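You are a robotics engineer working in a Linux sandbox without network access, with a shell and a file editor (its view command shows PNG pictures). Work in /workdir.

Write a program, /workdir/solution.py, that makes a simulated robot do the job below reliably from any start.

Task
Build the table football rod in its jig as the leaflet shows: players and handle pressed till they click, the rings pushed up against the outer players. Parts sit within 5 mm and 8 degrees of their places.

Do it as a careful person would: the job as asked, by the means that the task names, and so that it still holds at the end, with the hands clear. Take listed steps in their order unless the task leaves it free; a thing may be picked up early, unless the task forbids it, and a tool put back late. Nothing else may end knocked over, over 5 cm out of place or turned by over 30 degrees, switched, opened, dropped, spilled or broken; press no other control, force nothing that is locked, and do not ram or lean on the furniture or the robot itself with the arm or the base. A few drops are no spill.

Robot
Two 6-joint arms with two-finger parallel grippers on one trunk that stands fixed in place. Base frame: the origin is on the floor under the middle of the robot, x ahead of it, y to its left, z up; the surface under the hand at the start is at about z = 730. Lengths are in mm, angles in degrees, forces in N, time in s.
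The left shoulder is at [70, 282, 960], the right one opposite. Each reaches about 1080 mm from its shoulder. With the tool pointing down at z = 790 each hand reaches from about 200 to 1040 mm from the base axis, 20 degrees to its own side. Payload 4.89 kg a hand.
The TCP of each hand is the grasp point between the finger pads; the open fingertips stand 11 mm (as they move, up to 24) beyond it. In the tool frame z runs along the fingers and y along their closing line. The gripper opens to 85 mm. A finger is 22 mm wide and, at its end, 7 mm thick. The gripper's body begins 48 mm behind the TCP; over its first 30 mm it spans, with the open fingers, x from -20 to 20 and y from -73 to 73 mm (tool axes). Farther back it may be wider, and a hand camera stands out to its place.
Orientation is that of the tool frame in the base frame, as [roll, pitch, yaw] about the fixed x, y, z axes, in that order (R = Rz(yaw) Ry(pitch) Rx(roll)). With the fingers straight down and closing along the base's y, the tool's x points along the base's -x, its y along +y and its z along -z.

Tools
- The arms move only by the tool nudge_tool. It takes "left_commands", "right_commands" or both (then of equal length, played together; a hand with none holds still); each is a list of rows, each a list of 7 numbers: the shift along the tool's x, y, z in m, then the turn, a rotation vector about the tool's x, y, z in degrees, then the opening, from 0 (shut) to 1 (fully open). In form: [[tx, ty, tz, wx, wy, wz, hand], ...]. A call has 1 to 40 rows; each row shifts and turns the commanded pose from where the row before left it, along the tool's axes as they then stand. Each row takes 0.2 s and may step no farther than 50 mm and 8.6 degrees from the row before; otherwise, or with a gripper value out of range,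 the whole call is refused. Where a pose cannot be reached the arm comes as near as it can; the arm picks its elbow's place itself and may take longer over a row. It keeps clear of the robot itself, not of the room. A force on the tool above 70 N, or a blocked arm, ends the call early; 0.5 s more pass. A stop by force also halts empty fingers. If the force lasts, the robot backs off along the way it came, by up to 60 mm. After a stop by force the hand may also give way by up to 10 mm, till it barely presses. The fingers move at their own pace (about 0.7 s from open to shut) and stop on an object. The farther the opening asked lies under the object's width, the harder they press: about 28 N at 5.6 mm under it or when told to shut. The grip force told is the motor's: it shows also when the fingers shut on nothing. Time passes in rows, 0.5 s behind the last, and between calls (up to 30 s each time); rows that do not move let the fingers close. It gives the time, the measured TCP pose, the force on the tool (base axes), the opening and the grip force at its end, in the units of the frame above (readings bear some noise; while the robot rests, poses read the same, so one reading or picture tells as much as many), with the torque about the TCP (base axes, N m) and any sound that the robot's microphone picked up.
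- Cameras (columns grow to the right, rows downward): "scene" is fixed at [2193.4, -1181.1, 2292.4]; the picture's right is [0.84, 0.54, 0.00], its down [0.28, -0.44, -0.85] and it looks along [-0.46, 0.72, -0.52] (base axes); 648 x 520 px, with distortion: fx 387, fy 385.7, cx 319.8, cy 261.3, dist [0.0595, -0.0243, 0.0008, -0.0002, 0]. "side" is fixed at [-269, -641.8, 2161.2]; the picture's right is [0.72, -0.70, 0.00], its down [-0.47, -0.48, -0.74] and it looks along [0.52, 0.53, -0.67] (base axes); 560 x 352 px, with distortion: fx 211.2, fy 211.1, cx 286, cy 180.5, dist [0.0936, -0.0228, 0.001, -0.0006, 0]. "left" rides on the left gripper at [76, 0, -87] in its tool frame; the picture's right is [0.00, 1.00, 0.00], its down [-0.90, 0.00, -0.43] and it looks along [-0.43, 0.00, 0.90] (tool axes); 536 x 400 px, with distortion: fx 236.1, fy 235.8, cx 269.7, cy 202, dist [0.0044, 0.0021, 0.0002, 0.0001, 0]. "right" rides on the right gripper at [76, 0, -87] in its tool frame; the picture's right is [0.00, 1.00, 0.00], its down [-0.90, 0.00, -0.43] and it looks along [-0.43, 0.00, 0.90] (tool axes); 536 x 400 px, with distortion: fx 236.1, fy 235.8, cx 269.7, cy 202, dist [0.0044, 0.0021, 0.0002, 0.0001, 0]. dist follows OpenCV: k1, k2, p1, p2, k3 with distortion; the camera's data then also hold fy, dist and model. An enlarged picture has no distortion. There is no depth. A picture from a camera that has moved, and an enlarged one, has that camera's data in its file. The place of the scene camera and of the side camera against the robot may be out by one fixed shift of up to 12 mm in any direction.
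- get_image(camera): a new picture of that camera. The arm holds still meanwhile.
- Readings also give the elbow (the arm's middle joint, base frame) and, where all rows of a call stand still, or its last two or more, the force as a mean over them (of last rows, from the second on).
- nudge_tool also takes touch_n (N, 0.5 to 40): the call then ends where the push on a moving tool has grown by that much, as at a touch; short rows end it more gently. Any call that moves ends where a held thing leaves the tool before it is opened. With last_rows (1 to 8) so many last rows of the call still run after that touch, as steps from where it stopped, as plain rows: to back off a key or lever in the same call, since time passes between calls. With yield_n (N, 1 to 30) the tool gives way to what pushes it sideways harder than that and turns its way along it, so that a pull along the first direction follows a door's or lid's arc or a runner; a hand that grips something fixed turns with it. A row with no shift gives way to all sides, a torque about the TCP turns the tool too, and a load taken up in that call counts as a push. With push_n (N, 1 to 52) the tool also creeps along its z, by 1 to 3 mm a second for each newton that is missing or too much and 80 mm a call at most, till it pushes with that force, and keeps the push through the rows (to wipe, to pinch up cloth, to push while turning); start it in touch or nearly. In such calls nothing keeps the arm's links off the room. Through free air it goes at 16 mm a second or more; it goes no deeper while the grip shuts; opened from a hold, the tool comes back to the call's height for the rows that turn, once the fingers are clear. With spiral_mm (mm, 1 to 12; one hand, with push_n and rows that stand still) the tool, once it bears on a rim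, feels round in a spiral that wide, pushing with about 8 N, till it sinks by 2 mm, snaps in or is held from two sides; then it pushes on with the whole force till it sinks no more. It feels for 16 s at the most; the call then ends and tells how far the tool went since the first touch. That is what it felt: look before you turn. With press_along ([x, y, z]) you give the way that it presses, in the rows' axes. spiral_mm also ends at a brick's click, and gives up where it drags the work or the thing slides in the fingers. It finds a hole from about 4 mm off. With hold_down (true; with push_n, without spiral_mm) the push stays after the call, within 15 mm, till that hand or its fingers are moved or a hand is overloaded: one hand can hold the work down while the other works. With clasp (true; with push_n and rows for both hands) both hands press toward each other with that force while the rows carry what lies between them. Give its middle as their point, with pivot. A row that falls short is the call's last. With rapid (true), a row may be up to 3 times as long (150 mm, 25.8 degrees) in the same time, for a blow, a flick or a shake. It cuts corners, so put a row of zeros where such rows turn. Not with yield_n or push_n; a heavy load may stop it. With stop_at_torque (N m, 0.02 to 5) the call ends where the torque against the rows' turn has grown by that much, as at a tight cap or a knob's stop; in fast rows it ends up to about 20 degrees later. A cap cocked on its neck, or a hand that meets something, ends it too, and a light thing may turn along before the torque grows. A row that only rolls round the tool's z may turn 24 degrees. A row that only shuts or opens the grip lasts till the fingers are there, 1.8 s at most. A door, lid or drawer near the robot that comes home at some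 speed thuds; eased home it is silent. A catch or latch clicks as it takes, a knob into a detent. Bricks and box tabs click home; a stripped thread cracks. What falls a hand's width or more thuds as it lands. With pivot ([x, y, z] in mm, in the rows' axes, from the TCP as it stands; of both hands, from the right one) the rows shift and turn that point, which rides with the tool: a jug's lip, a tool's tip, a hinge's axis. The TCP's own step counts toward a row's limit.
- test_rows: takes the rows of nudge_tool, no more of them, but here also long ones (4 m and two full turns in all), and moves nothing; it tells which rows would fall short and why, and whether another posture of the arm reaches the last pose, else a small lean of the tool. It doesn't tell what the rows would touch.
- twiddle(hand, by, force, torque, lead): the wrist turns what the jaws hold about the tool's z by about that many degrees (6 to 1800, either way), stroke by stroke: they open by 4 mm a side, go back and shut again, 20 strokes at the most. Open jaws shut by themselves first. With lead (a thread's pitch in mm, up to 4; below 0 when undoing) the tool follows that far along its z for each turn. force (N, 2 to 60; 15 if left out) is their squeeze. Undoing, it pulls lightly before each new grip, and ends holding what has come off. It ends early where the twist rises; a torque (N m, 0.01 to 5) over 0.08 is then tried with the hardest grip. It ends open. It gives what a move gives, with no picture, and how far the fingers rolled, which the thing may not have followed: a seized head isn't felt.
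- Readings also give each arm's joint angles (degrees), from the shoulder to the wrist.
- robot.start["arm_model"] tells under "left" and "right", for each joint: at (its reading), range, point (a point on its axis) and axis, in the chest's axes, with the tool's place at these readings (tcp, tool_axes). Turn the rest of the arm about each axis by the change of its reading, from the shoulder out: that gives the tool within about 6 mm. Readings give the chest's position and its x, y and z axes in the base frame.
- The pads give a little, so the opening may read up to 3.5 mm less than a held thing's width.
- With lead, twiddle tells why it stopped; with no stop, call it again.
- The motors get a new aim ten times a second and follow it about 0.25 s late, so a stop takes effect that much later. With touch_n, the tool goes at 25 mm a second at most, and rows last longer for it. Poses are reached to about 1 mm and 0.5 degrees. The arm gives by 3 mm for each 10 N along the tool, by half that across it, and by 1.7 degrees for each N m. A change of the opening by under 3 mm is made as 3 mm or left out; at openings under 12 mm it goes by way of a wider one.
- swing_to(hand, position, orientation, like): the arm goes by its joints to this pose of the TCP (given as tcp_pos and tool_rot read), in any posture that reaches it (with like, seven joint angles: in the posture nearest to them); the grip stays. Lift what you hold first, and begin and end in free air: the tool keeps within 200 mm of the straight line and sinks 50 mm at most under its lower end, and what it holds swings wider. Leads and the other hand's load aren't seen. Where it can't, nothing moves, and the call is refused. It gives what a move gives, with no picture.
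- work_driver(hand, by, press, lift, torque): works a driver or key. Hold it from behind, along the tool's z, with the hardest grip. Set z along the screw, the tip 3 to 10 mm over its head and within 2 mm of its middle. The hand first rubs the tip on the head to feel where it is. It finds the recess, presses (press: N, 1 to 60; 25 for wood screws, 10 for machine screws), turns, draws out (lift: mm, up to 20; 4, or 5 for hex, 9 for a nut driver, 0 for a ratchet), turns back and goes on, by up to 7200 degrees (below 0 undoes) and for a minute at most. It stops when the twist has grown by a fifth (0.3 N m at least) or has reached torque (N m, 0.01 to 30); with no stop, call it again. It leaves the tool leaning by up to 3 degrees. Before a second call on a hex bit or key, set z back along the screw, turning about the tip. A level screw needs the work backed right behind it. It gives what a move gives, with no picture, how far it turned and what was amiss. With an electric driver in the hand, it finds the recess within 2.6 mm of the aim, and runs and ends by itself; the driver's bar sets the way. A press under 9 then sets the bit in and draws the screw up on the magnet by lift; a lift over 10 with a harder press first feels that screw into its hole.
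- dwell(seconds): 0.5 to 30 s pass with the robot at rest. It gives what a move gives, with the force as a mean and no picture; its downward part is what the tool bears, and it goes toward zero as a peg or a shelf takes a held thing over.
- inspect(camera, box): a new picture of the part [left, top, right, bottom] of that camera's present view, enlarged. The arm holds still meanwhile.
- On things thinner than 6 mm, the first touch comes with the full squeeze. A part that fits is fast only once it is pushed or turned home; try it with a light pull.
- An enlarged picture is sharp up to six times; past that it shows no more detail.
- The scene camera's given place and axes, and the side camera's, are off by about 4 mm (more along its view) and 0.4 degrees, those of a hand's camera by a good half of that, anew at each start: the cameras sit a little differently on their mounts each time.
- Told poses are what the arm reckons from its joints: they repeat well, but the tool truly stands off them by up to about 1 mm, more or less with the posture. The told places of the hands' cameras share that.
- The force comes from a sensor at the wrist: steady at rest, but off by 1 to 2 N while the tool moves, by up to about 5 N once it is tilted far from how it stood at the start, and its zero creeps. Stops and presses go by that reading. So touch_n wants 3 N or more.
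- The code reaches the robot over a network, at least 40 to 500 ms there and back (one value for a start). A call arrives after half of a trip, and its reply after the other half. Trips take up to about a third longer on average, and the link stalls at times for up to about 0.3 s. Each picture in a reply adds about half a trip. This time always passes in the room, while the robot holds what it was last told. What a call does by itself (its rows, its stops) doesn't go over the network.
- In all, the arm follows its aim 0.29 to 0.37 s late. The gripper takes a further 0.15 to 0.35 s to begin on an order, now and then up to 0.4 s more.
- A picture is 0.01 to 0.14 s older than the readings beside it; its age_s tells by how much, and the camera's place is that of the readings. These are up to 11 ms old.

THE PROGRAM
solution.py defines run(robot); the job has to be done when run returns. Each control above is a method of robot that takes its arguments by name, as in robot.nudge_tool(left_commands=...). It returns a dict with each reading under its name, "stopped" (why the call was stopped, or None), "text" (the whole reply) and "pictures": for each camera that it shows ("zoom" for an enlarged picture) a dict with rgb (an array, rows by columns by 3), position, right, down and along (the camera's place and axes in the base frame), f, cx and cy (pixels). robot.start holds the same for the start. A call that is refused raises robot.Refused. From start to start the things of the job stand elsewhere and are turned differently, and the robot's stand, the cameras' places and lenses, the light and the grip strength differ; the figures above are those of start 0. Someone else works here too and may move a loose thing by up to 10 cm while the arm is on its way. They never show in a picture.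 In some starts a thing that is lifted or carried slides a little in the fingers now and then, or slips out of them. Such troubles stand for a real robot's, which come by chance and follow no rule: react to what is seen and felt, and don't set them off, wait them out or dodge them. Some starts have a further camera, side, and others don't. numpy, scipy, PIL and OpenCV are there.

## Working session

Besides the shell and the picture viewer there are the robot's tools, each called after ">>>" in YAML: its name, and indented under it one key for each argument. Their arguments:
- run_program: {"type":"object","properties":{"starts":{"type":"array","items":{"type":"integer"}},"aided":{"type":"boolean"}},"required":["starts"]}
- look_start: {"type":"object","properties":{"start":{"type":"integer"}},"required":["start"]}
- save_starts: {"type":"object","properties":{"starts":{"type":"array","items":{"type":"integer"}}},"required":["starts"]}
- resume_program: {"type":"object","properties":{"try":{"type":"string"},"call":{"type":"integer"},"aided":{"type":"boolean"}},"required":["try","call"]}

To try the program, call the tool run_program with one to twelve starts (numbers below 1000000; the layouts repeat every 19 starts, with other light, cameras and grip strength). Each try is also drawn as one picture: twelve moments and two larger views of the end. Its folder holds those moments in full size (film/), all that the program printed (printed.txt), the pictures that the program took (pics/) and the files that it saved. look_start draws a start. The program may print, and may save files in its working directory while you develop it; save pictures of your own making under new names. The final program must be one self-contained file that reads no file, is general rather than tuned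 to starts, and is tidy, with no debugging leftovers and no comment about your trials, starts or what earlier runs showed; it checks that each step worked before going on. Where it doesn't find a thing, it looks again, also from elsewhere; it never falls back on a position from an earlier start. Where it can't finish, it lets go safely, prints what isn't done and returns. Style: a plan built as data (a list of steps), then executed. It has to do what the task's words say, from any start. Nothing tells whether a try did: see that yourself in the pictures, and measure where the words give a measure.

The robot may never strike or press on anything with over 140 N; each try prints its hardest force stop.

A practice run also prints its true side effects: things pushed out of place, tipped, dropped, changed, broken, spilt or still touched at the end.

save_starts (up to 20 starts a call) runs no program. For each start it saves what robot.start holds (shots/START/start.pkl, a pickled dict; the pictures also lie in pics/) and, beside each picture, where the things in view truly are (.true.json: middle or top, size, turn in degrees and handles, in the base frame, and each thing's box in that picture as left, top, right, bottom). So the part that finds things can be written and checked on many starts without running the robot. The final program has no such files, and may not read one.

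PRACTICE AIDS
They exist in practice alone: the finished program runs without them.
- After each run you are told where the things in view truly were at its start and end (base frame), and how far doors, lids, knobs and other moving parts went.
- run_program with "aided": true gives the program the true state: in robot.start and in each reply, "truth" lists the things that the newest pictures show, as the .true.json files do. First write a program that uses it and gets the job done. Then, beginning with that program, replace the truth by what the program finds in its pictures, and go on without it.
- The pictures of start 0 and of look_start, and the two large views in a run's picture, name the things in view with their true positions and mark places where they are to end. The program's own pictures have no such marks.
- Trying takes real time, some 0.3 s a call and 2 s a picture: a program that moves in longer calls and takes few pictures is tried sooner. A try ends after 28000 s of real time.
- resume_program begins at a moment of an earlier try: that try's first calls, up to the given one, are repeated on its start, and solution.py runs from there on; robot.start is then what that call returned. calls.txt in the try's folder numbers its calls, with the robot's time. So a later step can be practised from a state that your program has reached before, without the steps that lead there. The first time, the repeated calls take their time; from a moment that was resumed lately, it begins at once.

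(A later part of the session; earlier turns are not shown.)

```bash
cd /workdir && cat src/p0_*.py src/p1_*.py src/p2_*.py
```

```text
from dataclasses import dataclass
from functools import cached_property, lru_cache
from itertools import islice, product

import cv2
import numpy as np
from scipy.spatial.transform import Rotation

TABLE = 730.0
BOARD, PEDESTAL, AXIS = 12.0, 31.0, 45.0    # heights in the jig
NESTS = (190, 0, -190)                      # along the jig, from left to right
GROOVE = 20.0                               # from a shell's origin toward its head
COLLARS = 35.0                              # from the rod's middle to the middle between its collars


# ------------------------------------------------------------------ poses

def frame(shift=(0, 0, 0), turn=(0, 0, 0)):
    """A 4x4 pose from a shift (mm) and a rotation vector (degrees)."""
    pose = np.eye(4)
    pose[:3, :3] = cv2.Rodrigues(np.radians(np.asarray(turn, float)))[0]
    pose[:3, 3] = shift
    return pose


def level(position, yaw=0.0):
    return frame(position, (0, 0, yaw))


def tool_pose(position, yaw=0.0, tilt=0.0):
    """Fingers down and the camera looking toward `yaw`; a positive tilt swings the camera in over the fingers."""
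    return level(position, yaw) @ frame(turn=(0, 180 + tilt, 0))


def raised(pose, by):
    return frame((0, 0, by)) @ pose


def backed(tool, by):
    """The tool drawn back along its fingers."""
    return tool @ frame((0, 0, -by))


def inverse(pose):
    return np.linalg.inv(pose)


def carry(pose, points):
    return np.asarray(points, float) @ pose[:3, :3].T + pose[:3, 3]


def turn_of(pose):
    return Rotation.from_matrix(pose[:3, :3]).as_rotvec(degrees=True)


def yaw_of(pose):
    return np.degrees(np.arctan2(-pose[0, 1], pose[1, 1]))


def angle(a, b):
    return np.degrees(np.arccos(np.clip(dot(a, b), -1, 1)))


def distance(a, b):
    return np.linalg.norm(a[:3, 3] - b[:3, 3])


def slight(change, size):
    """Whether a change of pose is under so many mm and degrees."""
    return max(np.linalg.norm(change[:3, 3]), np.linalg.norm(turn_of(change))) < size


def lying(pose, along, height, yaw):
    """Spreads in a part's own axes for doubts along the table, in height and about the vertical."""
    up = pose[2, :3] ** 2
    return np.sqrt(np.r_[along ** 2 * (1 - up) + height ** 2 * up, yaw ** 2 * up])


def unit(vectors):
    return vectors / np.maximum(np.linalg.norm(vectors, axis=-1, keepdims=True), 1e-9)


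def dot(a, b):
    return (a * b).sum(-1)


# ------------------------------------------------------------------ shapes

class Shape:
    """Short edges to match in pictures, and the solids that hide things or stand in their way."""

    def __init__(self, contrast=0.1):
        self.contrast = contrast          # the step in log colour that its edges are sure to make
        self.edges = np.zeros((0, 14))    # both ends, the normals of both faces, rounding, shows as a crease
        self.solids = np.zeros((0, 7))    # low corner, high corner, largest radius about x

    def edge(self, a, b, normals, rounding=0.0, crease=False, piece=8.0):
        cuts = np.linspace(a, b, max(1, round(np.linalg.norm(np.subtract(b, a)) / piece)) + 1)
        pieces = [np.r_[p, q, normals[0], normals[1], rounding, crease] for p, q in zip(cuts, cuts[1:])]
        self.edges = np.vstack([self.edges, *pieces])

    def solid(self, low, high, radius=np.inf):
        self.solids = np.vstack([self.solids, np.r_[low, high, radius]])
        return self

    def box(self, xs, ys, zs, rounding, creases=False, piece=8.0):
        low, high = np.array([sorted(xs), sorted(ys), sorted(zs)], float).T
        inner, axes = (low + rounding, high - rounding), np.eye(3)
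        for i, j in ((1, 2), (0, 2), (0, 1)):
            for si, sj in ((0, 0), (0, 1), (1, 0), (1, 1)):
                a, b = inner[0].copy(), inner[1].copy()
                a[i] = b[i] = inner[si][i]
                a[j] = b[j] = inner[sj][j]
                self.edge(a, b, (axes[i] * (2 * si - 1), axes[j] * (2 * sj - 1)), rounding, creases, piece)
        return self.solid(low + 0.3 * (1 + rounding), high - 0.3 * (1 + rounding))

    def mark(self, corners):
        """A flat, upward-facing polygon of another colour."""
        for a, b in zip(corners, np.roll(corners, -1, axis=0)):
            self.edge(a, b, ((0, 0, 1), (0, 0, 1)), crease=True)
        return self

    def dot_mark(self, centre, radius):
        angles = np.arange(8) * np.pi / 4
        return self.mark(centre + 1.04 * radius * np.stack([np.cos(angles), np.sin(angles), 0 * angles], 1))

    def lathe(self, profile, creases=(), piece=8.0, sides=36):
        """A body turned about x; the profile's (x, radius) points run over the outside from low x to high x."""
        angles = np.arange(sides + 1) * 2 * np.pi / sides
        spokes = np.stack([0 * angles, np.cos(angles), np.sin(angles)], 1) * 2 / (1 + np.cos(np.pi / sides))
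        middles, axis, faces = unit(spokes[1:] + spokes[:-1]), np.eye(3)[0], []
        for (x0, r0), (x1, r1) in zip(profile, profile[1:]):
            faces.append(unit(middles * (x1 - x0) - axis * (r1 - r0)))
            if x1 - x0 > 1.5:
                self.solid((x0 + 0.01, -r0, -r0), (x1 - 0.01, r0, r0), min(r0, r1) - 0.4)
                for k in range(sides):
                    self.edge(axis * x0 + spokes[k] * r0, axis * x1 + spokes[k] * r1,
                              (faces[-1][k - 1], faces[-1][k]), piece=piece)
        for n, (x, r) in enumerate(profile[1:-1]):
            for k in range(sides):
                self.edge(axis * x + spokes[k] * r, axis * x + spokes[k + 1] * r,
                          (faces[n][k], faces[n + 1][k]), crease=n + 1 in creases)
        return self

    def outline(self, eye):
        """Both ends of the edges that show from the eye."""
        a, b, first, second = (self.edges[:, k:k + 3] for k in (0, 3, 6, 9))
        sight = unit(eye - (a + b) / 2)
        facing = np.stack([dot(first, sight), dot(second, sight)])
        shown = (facing.prod(0) < 0) | ((facing.min(0) > 0.1) & (self.edges[:, 13] > 0))
        outward = unit(np.cross(b - a, sight))
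        outward *= (np.sign(dot(outward, first + second)) * self.edges[:, 12])[:, None]
        return np.stack([a + outward, b + outward])[:, shown]

    def points(self):
        """Points all over it, just under its skin."""
        return (self.edges[:, :3] - 1.5 * unit(self.edges[:, 6:9] + self.edges[:, 9:12]))[::3]

    def cuts(self, starts, ends):
        """Which of the straight stretches pass through a solid."""
        start, ray = starts[:, None], (ends - starts)[:, None] + 1e-9
        low, high = (self.solids[:, :3] - start) / ray, (self.solids[:, 3:6] - start) / ray
        enter = np.maximum(np.minimum(low, high).max(-1), 0)
        leave = np.minimum(np.maximum(low, high).min(-1), 1)
        start, ray = start[..., 1:], ray[..., 1:]
        nearest = np.clip(-dot(start, ray) / dot(ray, ray), enter, leave)
        off_axis = np.linalg.norm(start + nearest[..., None] * ray, axis=-1)
        return ((enter < leave) & (off_axis < self.solids[:, 6])).any(1)


def blocked(starts, ends, things):
    """Which stretches pass through one of the things."""
    hit = np.zeros(len(starts), bool)
    for thing in things:
        hit |= thing.kind.shape.cuts(carry(inverse(thing.pose), starts), carry(inverse(thing.pose), ends))
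    return hit


def clear(points, way, things):
    """Whether points that ride with the tool get along the way without touching one of the things."""
    stations = [carry(pose, points) for pose in way]
    return not any(blocked(a, b, things).any() for a, b in zip(stations, stations[1:]))


def fingertip(opening):
    """How far the fingertips stand beyond the TCP."""
    return float(np.interp(opening, [0, 25, 35, 51, 70, 85], [24.1, 24.0, 23.5, 21.0, 16.5, 11.3]))


def gripper_shape(opening):
    shape, tip, pad = Shape(), fingertip(opening), opening / 2
    for x, ys, zs in ((12, (pad - 0.5, pad + 9), (tip - 45, tip + 0.5)),
                      (12, (pad, pad + 15), (tip - 45, tip - 12)),
                      (15, (pad, pad + 23), (-60, tip - 30)),
                      (21, (pad, pad + 33), (-60, tip - 42)),
                      (21, (pad / 2, max(pad + 33, 60)), (-60, min(tip - 58, -40)))):
        shape.solid((-x, ys[0], zs[0]), (x, ys[1], zs[1])).solid((-x, -ys[1], zs[0]), (x, -ys[0], zs[1]))
    return shape.solid((-21, -60, -80), (21, 60, -48)).solid((-38, -70, -140), (38, 70, -72))


@lru_cache
def hand_points(opening):
    """Points all over the leading faces of the gripper, its camera and the wrist."""
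    boxes = gripper_shape(opening).solid((38, -30, -140), (105, 30, -70)).solid((-60, -60, -260), (60, 60, -140)).solids
    return np.array([(x, y, box[5]) for box in boxes
                     for x in np.linspace(box[0], box[3], int(box[3] - box[0]) // 9 + 2)
                     for y in np.linspace(box[1], box[4], int(box[4] - box[1]) // 9 + 2)])


def leaflet_shape():
    """A tent card; the origin lies at the middle of its front foot."""
    shape = Shape()
    for z in range(0, 265, 15):
        shape.solid((0.364 * z - 3, -215, z), (196 - 0.364 * z, 215, z + 15))
    return shape


def jig_shape():
    """x runs toward the players' heads and y to the left, from the table under the middle player."""
    shape = Shape().box((-75, 69.5), (-224.8, 224.8), (0, BOARD), 0.7, piece=16)
    for y in NESTS:
        shape.box((-20.1, 42.6), (y - 16.25, y + 16.25), (2, PEDESTAL), 0.1, creases=True, piece=11)
        for back, end, mouth, half in ((-71.2, -64.6, -36.6, 12.85), (69.3, 65, 45.9, 11)):
            shape.box((end, back), (y - half - 6.9, y + half + 6.9), (2, 40), 0.7, piece=12)
            for side in (-1, 1):
                shape.box((end, mouth), (y + side * half, y + side * (half + 6.9)), (2, 40), 0.7, piece=12)
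    for x, y in product((-20.4, 54.6), (-125, 125)):
        shape.dot_mark((x, y, BOARD + 0.8), 4)
    for low, high in (((99, -290, 0), (134, 208, 7)), ((158, -220, 0), (194, 140, 7)),     # the rings' channel, the rod's stand
                      ((158, 128, 0), (194, 142, 27)), ((158, -222, 0), (194, -208, 27))):
        shape.solid(low, high)
    return shape


def shell_shape(front):
    """x runs from the boot to the head; the origin lies under the foot of the shirt."""
    shape, cuts = Shape(), (-63.2, -47.75, -31.85, -20, 0, 43, 64.7)
    halves, roundings = (11.9, 9.9, 10.5, 14, 17.05, 9.5), (1.3, 2, 2.1, 2.4, 3.1, 3)
    depths = (12.7, 8.9, 9.1, 14, 14, 9.4) if front else (9.4, 8.9, 8.6, 14, 14, 8.8)
    for xs, half, depth, rounding in zip(zip(cuts, cuts[1:]), halves, depths, roundings):
        shape.box(xs, (-half, half), (0, depth) if front else (14 - depth, 14), rounding, piece=7)
    x, _, z = shape.edges[:, :3].T / 2 + shape.edges[:, 3:6].T / 2
    shape.edges = shape.edges[(np.abs(x - GROOVE) > 10) | ((z > 7) == front)]
    face, normal = (0, (0, 0, -1)) if front else (14, (0, 0, 1))
    for x in (GROOVE - 8.3, GROOVE + 8.3):
        shape.edge((x, -14, face), (x, 14, face), (normal, normal), crease=True)
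    if front:
        return shape.mark([(23.85, -14.5, 14.1), (31, -14.5, 14.1), (31, 14.5, 14.1), (23.85, 14.5, 14.1)])
    return shape.dot_mark((-10.2, 0, 17), 2.3)


def ring_shape(bore, profile):
    first, last = profile[0][0], profile[-1][0]
    return Shape().lathe([(first + 1, bore), (first, bore), *profile, (last, bore), (last - 1, bore)],
                         creases=(1, len(profile) + 2), piece=5)


def bevelled(radius, half):
    return [(-half, radius - 0.75), (0.75 - half, radius), (half - 0.75, radius), (half, radius - 0.75)]


def rod_shape():
    """The collars lie toward -x."""
    shape = Shape(0.03).lathe([(-300, 0), (-300, 6.8), (-298, 8), (298, 8), (300, 6.8), (300, 0)], piece=12)
    for x in (-COLLARS - 19.25, -COLLARS + 19.25):
        shape.lathe([(x - 1, 8), (x - 1, 10.5), (x + 1, 10.5), (x + 1, 8)])
    return shape


def handle_shape():
    """The mouth lies toward -x."""
    return Shape().lathe([(-49, 8.4), (-49.9, 8.4), (-49.9, 15), (-47, 16.2), (-41.6, 16.05), (-34, 13.6), (10, 16.15),
                          (25, 16.2), (40.5, 15.8), (47.4, 13.8), (49.9, 12.3), (49.9, 0)], creases=(1,), piece=6)


# ------------------------------------------------------------------ matching shapes to pictures

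def ramp(value, low, high):
    return np.clip((value - low) / (high - low), 0, 1)


def colour_shares(rgb):
    """How much each pixel looks like each material, judged against the green of the table so that light cancels."""
    red, green, blue = np.moveaxis(np.log(cv2.GaussianBlur(rgb, (0, 0), 0.7) + 8), -1, 0)
    table = (green - red > 0.15) & (green - blue > 0.03) & (green > np.log(45))
    a, b, light = (value - (np.median(value[table]) if table.sum() > 500 else usual)
                   for value, usual in ((red - green, -0.35), (blue - green, -0.22), (green, np.log(135))))
    hue, shade = a + 0.33 * b, light - 1.1 * b    # both stay the same in a shadow
    green = ramp(hue, 0.32, 0.18) * ramp(b, 0.3, 0.15)
    shares = {"green": green,
              "other": 1 - green,
              "red": ramp(hue, 0.75, 1.15) * ramp(light + a, -0.6, -0.2),
              "white": ramp(light + 2 * b, -0.1, 1.1) * ramp(hue, 0.1, 0.25) * ramp(hue, 0.9, 0.6),
              "black": ramp(light + np.maximum(np.maximum(a - 0.45, b - 0.25), 0), -0.25, -0.65) * ramp(shade, -0.5, -0.9),
              "blue": ramp(b - a, 0.35, 0.65),
              "wood": ramp(hue, 0.2, 0.35) * ramp(hue, 1.1, 0.85) * ramp(shade, -0.5, -0.1),
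              "brown": ramp(hue, 0.35, 0.5) * ramp(hue, 1.4, 1.1) * ramp(shade, 0.3, -0.4) * ramp(shade, -1.3, -0.9)}
    return {name: np.float32(share) for name, share in shares.items()}


class Picture:
    """A hand camera's picture. `mount` is the camera's offset from its told place, shared by all its pictures."""

    def __init__(self, data, mount, gripper):
        self.rgb = np.asarray(data["rgb"], np.float32)
        self.told = frame(data["position"])
        axes = np.column_stack([data["right"], data["down"], data["along"]])
        self.told[:3, :3] = Rotation.from_matrix(axes).as_matrix()
        self.mount, self.gripper = mount, gripper
        self.focal = np.array([data["f"], data.get("fy", data["f"])], float)
        self.centre = np.array([data["cx"], data["cy"]], float)
        self.dist = data.get("dist", np.zeros(5))
        self.tone = cv2.GaussianBlur(np.log(self.rgb + 25), (0, 0), 0.7)

    @cached_property
    def plain_colours(self):
        return colour_shares(self.rgb)

    @cached_property
    def colours(self):
        return self.plain_colours

    @property
    def pose(self):
        return self.told @ self.mount

    def project(self, points):
        local = carry(inverse(self.pose), points)
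        x, y = np.moveaxis(local[..., :2] / np.maximum(local[..., 2:], 1), -1, 0)
        k1, k2, p1, p2, k3 = self.dist
        r2 = np.minimum(x * x + y * y, 2.2)
        scale = 1 + r2 * (k1 + r2 * (k2 + r2 * k3))
        bent = np.stack([x * scale + 2 * p1 * x * y + p2 * (r2 + 2 * x * x),
                         y * scale + 2 * p2 * x * y + p1 * (r2 + 2 * y * y)], -1)
        return self.centre + self.focal * bent

    def sees(self, points, hiders=()):
        pixels = self.project(points)
        seen = ((pixels > 2) & (pixels < np.array(self.rgb.shape[1::-1]) - 3)).all(-1)
        seen[seen] = ~blocked(points[seen], self.pose[:3, 3], [self.gripper, *hiders])
        return seen

    def fade(self, things, to):
        """Weakens the colours where the things show, and at the border."""
        weight = np.pad(np.ones(np.subtract(self.rgb.shape[:2], 2), np.float32), 1)
        for thing in things:
            for solid in thing.kind.shape.solids:
                corners = carry(thing.pose, list(product(*zip(solid[:3], solid[3:6]))))
                if carry(inverse(self.pose), corners)[:, 2].min() > 10:
                    cv2.fillConvexPoly(weight, cv2.convexHull(np.int32(self.project(corners))), to)
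        self.colours = {colour: share * weight for colour, share in self.colours.items()}

    @staticmethod
    def sample(image, pixels):
        flat = pixels.reshape(-1, pixels.shape[-2], 2).astype(np.float32)
        values = cv2.remap(image, flat, None, cv2.INTER_LINEAR, borderMode=cv2.BORDER_REPLICATE)
        return values.reshape(*pixels.shape[:-1], -1)

    def visible_edges(self, thing, hiders):
        a, b = carry(thing.pose, thing.kind.shape.outline(carry(inverse(thing.pose), self.pose[:3, 3])))
        hiders = [thing, *hiders]
        keep = self.sees(0.8 * a + 0.2 * b, hiders) & self.sees(0.2 * a + 0.8 * b, hiders)
        keep &= np.linalg.norm(self.project(a) - self.project(b), axis=1) > 1
        return a[keep], b[keep]

    def across_edges(self, a, b, pose, offsets, width):
        """The step in colour at offsets (mm) across each edge a-b, the size of a pixel there, and how the
        edge's offset changes with small moves of the shape at `pose` and of the camera."""
        middle, pa, pb = (a + b) / 2, self.project(a), self.project(b)
        normal = unit(pb - pa)[:, ::-1] * [1, -1]
        pixel = np.maximum(carry(inverse(self.pose), middle)[:, 2], 30) / self.focal[0]
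        line = pa[:, None] + np.linspace(0.1, 0.9, 7)[:, None] * (pb - pa)[:, None]
        grid = line[:, :, None] + offsets[:, None] * (normal / pixel[:, None])[:, None, None]
        reach = (np.maximum(0.7, width / pixel)[:, None] * normal)[:, None, None]
        step = (self.sample(self.tone, grid + reach) - self.sample(self.tone, grid - reach)).mean(1)
        moves = [about @ frame(d[:3], d[3:]) @ inverse(about)
                 for about, size in ((pose, 0.01), (self.pose, -0.01)) for d in np.eye(6) * size]
        slopes = [dot(self.project(carry(move, middle)) - self.project(middle), normal) * pixel / 0.01 for move in moves]
        return np.linalg.norm(step, axis=-1), pixel, np.stack(slopes, 1)


def locate(pictures, kind, guess, loose, hiders=(), loose_mount=(0, 0, 0, 0, 0, 0)):
    """Matches a shape's edges, starting from a guess with the spreads `loose` (mm and degrees, in its own axes).

    Gives the pose and the share of edges that are borne out. With `loose_mount` it also corrects the camera's mount.
    """
    spread, state = np.r_[loose, loose_mount].astype(float), np.zeros(12)
    mount, chance = pictures[0].mount.copy(), np.random.default_rng(0)

    def apply():
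        shift = state * spread
        pictures[0].mount[:] = mount @ frame(shift[6:9], shift[9:])
        return guess @ frame(shift[:3], shift[3:6])

    def measure(offsets, width):
        pose = apply()
        edges = [(picture, *picture.visible_edges(Thing(kind, pose), hiders)) for picture in pictures]
        found = [picture.across_edges(a, b, pose, offsets, width) for picture, a, b in edges if len(a)]
        if sum(len(steps) for steps, _, _ in found) < 6:
            raise LookupError
        steps, pixel, slopes = (np.concatenate(values) for values in zip(*found))
        return steps / kind.shape.contrast, pixel, slopes * spread

    try:
        _, pixel, slopes = measure(np.zeros(1), 0.2)
        doubt, fine = np.sqrt((slopes ** 2).sum(1).mean()), max(0.3, 0.5 * np.median(pixel))
        for scale in (1.0, 0.5, 0.25, 0.12):
            if doubt * scale > fine:
                offsets = np.linspace(-1, 1, 61) * 3 * doubt * scale
                steps, _, slopes = measure(offsets, 0.2 + 0.15 * doubt * scale)
                tries = chance.normal(size=(4000, 12)) * scale * np.linspace(0, 1, 4000)[:, None] ** 0.2
                index = np.clip(np.rint(30 + tries @ slopes.T / (offsets[1] - offsets[0])), 0, 60).astype(int)
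                score = np.log1p(np.minimum(steps, 5))[np.arange(len(steps)), index].mean(1)
                state += tries[np.argmax(score - 0.01 * (((state + tries) ** 2) * (spread > 0)).sum(1))]
        for reach in np.array([4.0, 2.5, 2.0]) * fine:
            offsets = np.linspace(-1.3, 1.3, 27) * reach
            steps, pixel, slopes = measure(offsets, 0.2)
            found, weight = strongest_steps(steps, offsets, reach)
            noise, change = np.hypot(0.15, 0.25 * pixel), np.zeros(12)
            for softness in (3.0, 2.0, 1.5, 1.2, 1.0, 1.0):
                miss = (found - slopes @ change) / noise
                trust = 0.3 * weight / noise ** 2 / (1 + (miss / softness) ** 2)
                normal = slopes.T @ (slopes * trust[:, None]) + np.eye(12)
                change = np.linalg.solve(normal, slopes.T @ (trust * found) - state)
            state += change
    except LookupError:
        state[:] = 0
        return apply(), 0.0
    return apply(), float(np.mean(weight * (np.abs(miss) < 2.2)))


def strongest_steps(steps, offsets, reach):
    """For each edge the offset of its best peak, and how clear that is (0 to 1)."""
    inner = steps[:, 1:-1]
    peaks = (inner >= steps[:, :-2]) & (inner > steps[:, 2:])
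    score = peaks * np.sqrt(np.minimum(inner, 5)) * np.exp(-0.7 * (offsets[1:-1] / reach) ** 2)
    best, rows = score.argmax(1) + 1, np.arange(len(steps))
    before, top, after = (steps[rows, best + k] for k in (-1, 0, 1))
    between = np.clip(0.5 * (before - after) / np.minimum(before - 2 * top + after, -1e-9), -1, 1)
    return offsets[best] + between * (offsets[1] - offsets[0]), (score.max(1) > 0) * top ** 2 / (top ** 2 + 0.36)
```

```bash
cd /workdir && cat src/p3_*.py src/p4_*.py
```

```text
# ------------------------------------------------------------------ spotting things by their colours

class TopView:
    """The colour shares on a level plane, averaged over the pictures so that moving shadows and glints fade."""

    CORNER, SIZE, CELL = np.array([100.0, -860.0]), (520, 800), 2.0

    def __init__(self, pictures, height):
        self.height, self.layers, self.shares = height, [], {}
        cells = np.moveaxis(np.indices(np.array(self.SIZE) // 4), 0, -1) * 4 + 1.5
        spots = np.dstack([cells * self.CELL + self.CORNER, np.full(cells.shape[:2], height)])
        for picture in pictures:
            steepness = unit(picture.pose[:3, 3] - spots)[..., 2]
            seen = steepness > 0.5
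            seen[seen] = picture.sees(spots[seen])
            weight = cv2.erode(seen.astype(np.uint8), np.ones((2, 2))) * steepness ** 6
            pixels, weight = (cv2.resize(np.float32(a), self.SIZE[::-1]) for a in (picture.project(spots), weight))
            self.layers.append((picture, pixels, weight))

    def share(self, colour):
        """NaN where no picture shows the plane."""
        if colour not in self.shares:
            total = sum(weight for _, _, weight in self.layers)
            summed = sum(weight * picture.sample(picture.colours[colour], pixels)[..., 0]
                         for picture, pixels, weight in self.layers)
            self.shares[colour] = summed / np.where(total > 0.01, total, np.nan)
        return self.shares[colour]

    def at(self, colour, points):
        cells = np.clip(np.rint((points[:, :2] - self.CORNER) / self.CELL), 0, np.subtract(self.SIZE, 1)).astype(int)
        return self.share(colour)[cells[:, 0], cells[:, 1]]

    def table(self):
        """The cells within the outline of the green top."""
        green = cv2.morphologyEx(np.uint8(self.share("green") > 0.7), cv2.MORPH_OPEN, np.ones((13, 13)))
        return cv2.fillConvexPoly(green, cv2.convexHull(cv2.findNonZero(green)), 1) > 0 if green.any() else green > 0

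    def mean(self, colour, cells, points, yaw=0.0):
        """The mean share at the points of a thing that stands turned by `yaw` at each of the cells; NaN if unseen."""
        shifts = np.rint(points @ level((0, 0, 0), yaw)[:2, :2].T / self.CELL).astype(int) @ (self.SIZE[1], 1)
        values = self.share(colour).take((cells @ (self.SIZE[1], 1))[:, None] + shifts, mode="clip")
        count = np.isfinite(values).sum(1)
        return np.where(count >= 0.5 * len(points), np.nansum(values, 1) / np.maximum(count, 1), np.nan)

    def spot(self, looks, yaws, least, within):
        """Where the looks fit, as (score, pose) pairs from the best down. A look is a colour, the points that have it,
        and groups of points that don't."""
        anchor = looks[0][1].mean(0)
        cells = np.argwhere((self.share(looks[0][0]) > 0.3) & within)
        cells = cells[(cells % max(1, int(np.sqrt(len(cells) / 6000))) == 0).all(1)]
        scores = np.zeros((len(cells), len(yaws)))
        for k, yaw in enumerate(yaws):
            for colour, inside, outsides in looks:
                there, *around = (self.mean(colour, cells, points - anchor, yaw) for points in (inside, *outsides))
                scores[:, k] += np.nan_to_num(there - np.fmax.reduce([np.zeros(len(cells)), *around])) / len(looks)
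        found, best = [], scores.max(1)
        while len(cells) and best.max() > least:
            k = best.argmax()
            pose = level([*cells[k] * self.CELL + self.CORNER, self.height], yaws[scores[k].argmax()])
            found.append((best[k], pose @ frame([*-anchor, 0])))
            best[np.linalg.norm(cells - cells[k], axis=1) * self.CELL < 25] = 0
        return found


def fit_looks(pictures, looks, start, spreads):
    """The plane near `start` on which the looks fit best, leaning as it may, and their score there."""
    chance, states = np.random.default_rng(0), np.zeros((1, 6))

    def share(colour, points):
        placed = carry(start, states[:, None, :3] + points @ turns.transpose(0, 2, 1)[:, :2])
        return np.mean([p.sample(p.colours[colour], p.project(placed)).mean((1, 2)) for p in pictures], axis=0)

    for scale in (1.6, 0.7, 0.4, 0.25, 0.15, 0.1):
        states = np.repeat(states, 3200 // len(states), axis=0)
        states += chance.normal(size=states.shape) * spreads * scale * chance.random((len(states), 1)) ** 0.5
        turns = Rotation.from_euler("xyz", states[:, 3:], degrees=True).as_matrix()
        scores = np.mean([share(colour, inside) - np.max([0 * states[:, 0], *(share(colour, o) for o in outsides)], axis=0)
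                          for colour, inside, outsides in looks], axis=0)
        best = np.argsort(-scores)[:40]
        states = states[best]
    return start @ frame(states[0, :3], turn_of(turns[best[0]])), scores.max()


def patch(xs, ys, counts=(4, 4)):
    return np.array([(x, y) for x in np.linspace(*xs, counts[0]) for y in np.linspace(*ys, counts[1])])


def block(colour, xs, half, ends=True):
    """The look of a block of one colour with less of it at its sides, and beyond its ends."""
    inner = (xs[0] + 3, xs[1] - 3)
    count = int(np.clip((xs[1] - xs[0]) // 8, 3, 30))
    outsides = [patch(inner, (y, y), (count, 1)) for y in (-half - 8, half + 8)]
    outsides += [patch((x, x), (4 - half, half - 4), (1, 5)) for x in (xs[0] - 9, xs[1] + 9) if ends]
    return colour, patch(inner, (3 - half, half - 3), (count, 5)), outsides


def flat_ring_looks(colour, bore, radius):
    spokes = np.stack([np.cos(np.arange(12) * np.pi / 6), np.sin(np.arange(12) * np.pi / 6)], 1)
    return [(colour, spokes * (bore + radius) / 2, np.split(spokes * (radius + 9), 4))]


def shell_looks(front):
    stripe, chest = patch((26, 29), (-10, 10), (2, 5)), patch((35, 39), (-12, 12), (2, 5))
    return [block("red", (0, 22), 16.9, ends=False), block("white", (-20, 0), 13.9), block("red", (-47.6, -31.8), 9.9),
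            block("black", (-64, -47.6), 12), ("red", chest, [patch((52, 58), (-6, 6), (2, 3))]),
            ("red", chest, [stripe]) if front else ("red", stripe, [])]


def rod_looks():
    def line(first, last, y=0):
        return patch((first, last), (y, y), (10, 1))
    return [("other", line(-190, 190), []),
            *[("other", line(200 * s, 292 * s), [line(200 * s, 292 * s, y) for y in (-16, 16)]) for s in (-1, 1)],
            *[("other", line(286 * s, 296 * s), [line(304 * s, 314 * s)]) for s in (-1, 1)]]


def jig_looks():
    inside = [patch((-62, 58), (-212, 212), (2, 12)), patch((-40, 40), (-212, 212), (4, 2)), patch((0, 0), (-140, 140))]
    outsides = [patch((x, x), (-212, 212), (1, 12)) for x in (-86, 82)] + [patch((-62, 58), (y, y)) for y in (-237, 237)]
    return [("wood", np.vstack(inside), outsides), *[("green", points, [np.vstack(inside)]) for points in outsides[:2]]]


def leaflet_looks():
    return [("other", patch((8, 20), (-200, 200), (2, 20)), [patch((-6, -12), (-200, 200), (2, 20))]),
            *[("other", patch((6, 16), (185 * s, 203 * s)), [patch((0, 10), (218 * s, 232 * s))]) for s in (-1, 1)],
            ("white", patch((8, 60), (-200, 200), (4, 20)), [])]


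# ------------------------------------------------------------------ the things of the job

@dataclass(eq=False)
class Kind:
    name: str
    shape: Shape
    looks: tuple = ()
    count: int = 1
    length: float = 0.0
    radius: float = 0.0       # of a part that is round about its x
    grips: tuple = ()         # x and z of the fingertips, and the width between them
    squeeze: float = 0.0      # the opening asked for while it is held
    flat_looks: tuple = ()    # of a ring that lies on its face

    def rolled(self, by=0):
        """The part's pose about its long axis."""
        return frame(turn=(by, 0, 0)) @ frame((0, 0, 0 if self.radius else -7))

    def middle(self, pose):
        return pose @ inverse(self.rolled())


@dataclass(eq=False)
class Thing:
    kind: Kind
    pose: np.ndarray


def ring(name, colour, count, bore, profile, grip, squeeze=0.0):
    half, radius = np.max(profile, axis=0)
    return Kind(name, ring_shape(bore, profile), [block(colour, (-half, half), radius)], count, 2 * half, radius,
                (grip,), squeeze, flat_ring_looks(colour, bore, radius))


KNEES, HIPS, CHEST, HEAD = (-34, 2.5, 20.7), (-15, 2.7, 27.9), (20, 3, 33.9), (54, 2.5, 18.6)
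JIG = Kind("jig", jig_shape(), jig_looks())
LEAFLET = Kind("leaflet", leaflet_shape(), leaflet_looks())
BACK = Kind("back shell", shell_shape(False), shell_looks(False), 3, 128, grips=(HIPS, CHEST))
FRONT = Kind("front shell", shell_shape(True), shell_looks(True), 3, 128, grips=(HIPS, KNEES, HEAD))
ROD = Kind("rod", rod_shape(), rod_looks(), 1, 600, 8, ((0, -10, 16), (0, -5, 16), (25, -5, 16)))
SPACER = ring("spacer", "white", 2, 9.2, bevelled(15.07, 6.06), (5.5, -7, 30))
BUFFER = ring("buffer", "black", 2, 8.5, [(3.5 * k - 14, 16 + k % 2) for k in range(9)], (0, -8, 33.5), squeeze=29.5)
BEARING = ring("bearing", "blue", 1, 9.2, bevelled(18.05, 10.06), (2, -9, 36))
HANDLE = Kind("handle", handle_shape(), [block("brown", (-50, 50), 16), block("brown", (-50, 50), 16, ends=False)],
              1, 100, 16, ((15, -8, 31.8), (15, -4, 31.8)))
RINGS, SHELLS = (SPACER, BUFFER, BEARING), (BACK, FRONT)
PARTS = (ROD, *SHELLS, *RINGS, HANDLE)
ROD_PLACE = level((GROOVE, -COLLARS, AXIS), -90)


def on_rod(y):
    """The place of a ring or the handle; its x points away from the middle."""
    return level((GROOVE, y, AXIS), np.copysign(90, y))


def missing(kind, things):
    return kind.count - sum(thing.kind is kind for thing in things)


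# ------------------------------------------------------------------ finding the parts

def covered(kind, pose, things):
    """Whether the middle of a thing lies over or under one of the things."""
    points = carry(pose, [(x, y, 0) for x in np.array([-0.3, 0, 0.3]) * kind.length for y in (-7, 0, 7)])
    return blocked(points + (0, 0, 60), points - (0, 0, 60), things).mean() > 0.2


def sighting(kind):
    """The height above the table and the yaws at which a kind is sought, and the least score of its looks."""
    return ((28, np.arange(45, 136), 0.65) if kind is ROD else
            (12, np.arange(0, 360, 5), 0.5) if kind in SHELLS else (20, np.arange(0, 180, 10), 0.22))


def nearest_pictures(pictures, pose, count):
    ends = carry(pose, [(-15, 0, 0), (0, 0, 0), (15, 0, 0)])
    return sorted((p for p in pictures if p.sees(ends).all()), key=lambda p: distance(p.pose, pose))[:count]


def recognise(kind, pictures, spot, hiders):
    """The best match, as pose and support, for a part that lies about where its colours were spotted."""
    if not pictures:
        return spot, 0.0
    guess = raised(spot, -12 * (kind in SHELLS))
    turns = (0, 90) if kind in RINGS else (0, 180) if kind.radius else (0,)
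    loose = (6, 4, 2, 0, 0, 1 if kind is ROD else 10 if kind.radius else 4)
    return max((locate(pictures, kind, guess @ level((0, 0, 0), turn), loose, hiders) for turn in turns),
               key=lambda match: match[1])


def find_parts(pictures, table, within, known):
    """The parts that the pictures show lying the usual way up, apart from the known things."""
    views = {height: TopView(pictures, table + height) for height in (12, 20, 28)}
    found = []
    for group in ((ROD,), SHELLS, (BEARING, BUFFER), (SPACER,), (HANDLE,)):
        wanted, hiders, spots, matches = sum(missing(kind, known) for kind in group), known + found, [], []
        for kind in group if wanted else ():
            height, yaws, least = sighting(kind)
            spots += [(score, kind, pose) for score, pose in views[height].spot(kind.looks, yaws, least, within)]
        for score, kind, spot in sorted(spots, key=lambda spot: -spot[0]):
            if len(matches) < wanted + 3 and not covered(kind, spot, hiders[1:] + [thing for _, thing in matches]):
                pose, support = recognise(kind, nearest_pictures(pictures, spot, 2), spot, hiders)
                if support > 0.35:
                    matches.append((score + support, Thing(kind, pose)))
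        for _, thing in sorted(matches, key=lambda match: -match[0]):
            if missing(thing.kind, known + found) and not covered(thing.kind, thing.pose, (known + found)[1:]):
                found.append(thing)
    return found


def postures(kind):
    """The ways that a part may have come to rest: its looks, each with the poses that it may have on their plane."""
    if kind in SHELLS:
        return [(kind.looks[:-1], [kind.rolled(by) for by in range(0, 360, 45)])]
    if kind in RINGS:
        return [(kind.looks, [level((0, 0, 0), yaw) for yaw in (0, 30, -30, 90)]), (kind.flat_looks, [frame(turn=(0, -90, 0))])]
    return [(kind.looks, [level((0, 0, 0), yaw) for yaw in (0, 180)])]


def stray_spots(kind, views, within):
    """Where the colours of a part show, however it lies, from the likeliest place down."""
    _, yaws, least = sighting(kind)
    spots, apart = [s for looks, _ in postures(kind) for view in views for s in view.spot(looks, yaws, 0.6 * least, within)], []
    for _, pose in sorted(spots, key=lambda spot: -spot[0]):
        if all(distance(pose, other) > 55 for other in apart):
            apart.append(pose)
    return apart


def face_evidence(kind, pictures, pose):
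    """From -1 to 1: how well a shell's peg or stripe bears out which face it has up at this pose."""
    if kind not in SHELLS:
        return 0.0
    colour, mark, rise = ("red", patch((-11, -9.5), (-0.7, 0.7)), 10) if kind is BACK else ("white", patch((26, 29), (-11, 11)), 7)
    marks = patch((-1.5, 1.5), (-1.5, 1.5))[:, None] + mark
    points = carry(pose, np.dstack([marks, np.full(marks.shape[:2], 7 + np.copysign(rise, pose[2, 2]))]))
    shown = np.mean([p.sample(p.plain_colours[colour], p.project(points)).mean((1, 2)).max() for p in pictures])
    return pose[2, 2] * (2 * ramp(shown, 0.2, 0.6) - 1)


def make_out(kind, pictures, spot, known):
    """The best match, as pose and support, for a part that lies anyhow near a spot and is none of the known things."""
    for picture in pictures:
        picture.fade([picture.gripper], 0)
        picture.fade([thing for thing in known if thing.kind is not JIG], 0.5)
    spreads, loose = (((15, 30, 15, 0, 2, 6), (5, 3, 5, 0, 1, 1)) if kind is ROD else
                      ((30, 30, 12, 8, 12, 120), (3, 3, 4, 0, 12, 12) if kind in RINGS else (3, 2, 4, 14, 5, 3)))
    matches = []
    for looks, poses in postures(kind):
        plane, score = fit_looks(pictures, looks, spot, spreads)
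        note("   looks", kind.name, plane, score)
        matches += [locate(pictures, kind, plane @ pose, loose, known) for pose in poses if score > 0.15]

    def merit(match):
        return match[1] + 0.12 * face_evidence(kind, pictures, match[0])

    matches = [locate(pictures, kind, pose, np.multiply(loose, 0.4), known) for pose, _ in sorted(matches, key=merit)[-3:]]
    matches = [match for match in matches if all(distance(kind.middle(match[0]), t.kind.middle(t.pose)) > 8 for t in known)]
    return max(matches, key=merit, default=(spot, 0.0))


# ------------------------------------------------------------------ holding the parts

@dataclass
class Hold:
    tool: np.ndarray       # in the part's axes
    width: float
    cost: float
    direct: bool = True    # whether the part can go to its place in this hold


def grip_pose(grip, yaw=0, tilt=0):
    """The tool in a part's axes."""
    x, z, width = grip
    return backed(tool_pose((x, 0, z + 11 * abs(np.sin(np.radians(tilt)))), yaw, tilt), fingertip(width))


def holds(kind):
    flips = (0, 180) if kind in (*SHELLS, ROD) else (0,)
    for (rank, tilt), (order, grip), flip in product(enumerate((0, 15, -12, 30)), enumerate(kind.grips), flips):
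        yield Hold(grip_pose(grip, flip, tilt), grip[2], 8 * rank + 2 * order + flip / 180)
    if kind in RINGS:
        yield Hold(grip_pose((7.5 - kind.length / 2, -17, kind.grips[0][2]), 0, 57), kind.grips[0][2], 40)
    for roll, tilt, flip in product((0, 180, 90, -90), (0, -15, -30), flips) if kind in SHELLS else ():
        for order, grip in enumerate(((-10, 10, 14), (35, 10, 14)) if roll % 180 else (HIPS, CHEST, KNEES, HEAD)):
            yield Hold(kind.middle(np.eye(4)) @ kind.rolled(roll) @ grip_pose(grip, flip, tilt), grip[2],
                       80 + 2 * order - tilt, direct=False)


def ways_to_take(thing, target):
    """The tool's poses on a part, with their holds, from the plainest to the most awkward."""
    kind, ways = thing.kind, []
    lean = np.radians(12 * (kind is ROD))    # away from the leaflet behind it
    rolls = range(0, 360, 12) if kind.radius else (0, 12, -12)
    for hold, end, roll in product(holds(kind), (0, 180) if kind in RINGS else (0,), rolls):
        tool = kind.middle(thing.pose) @ level((0, 0, 0), end) @ kind.rolled(roll) @ hold.tool
        slant = angle(tool[:3, 2], np.array([np.sin(lean), 0, -np.cos(lean)]))
        if slant < 46:
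            ways.append((slant + hold.cost + angle(tool[:3, 1], (target @ hold.tool)[:3, 1]) / 30, tool, hold))
    return [(tool, hold) for _, tool, hold in sorted(ways, key=lambda way: way[0])]
```

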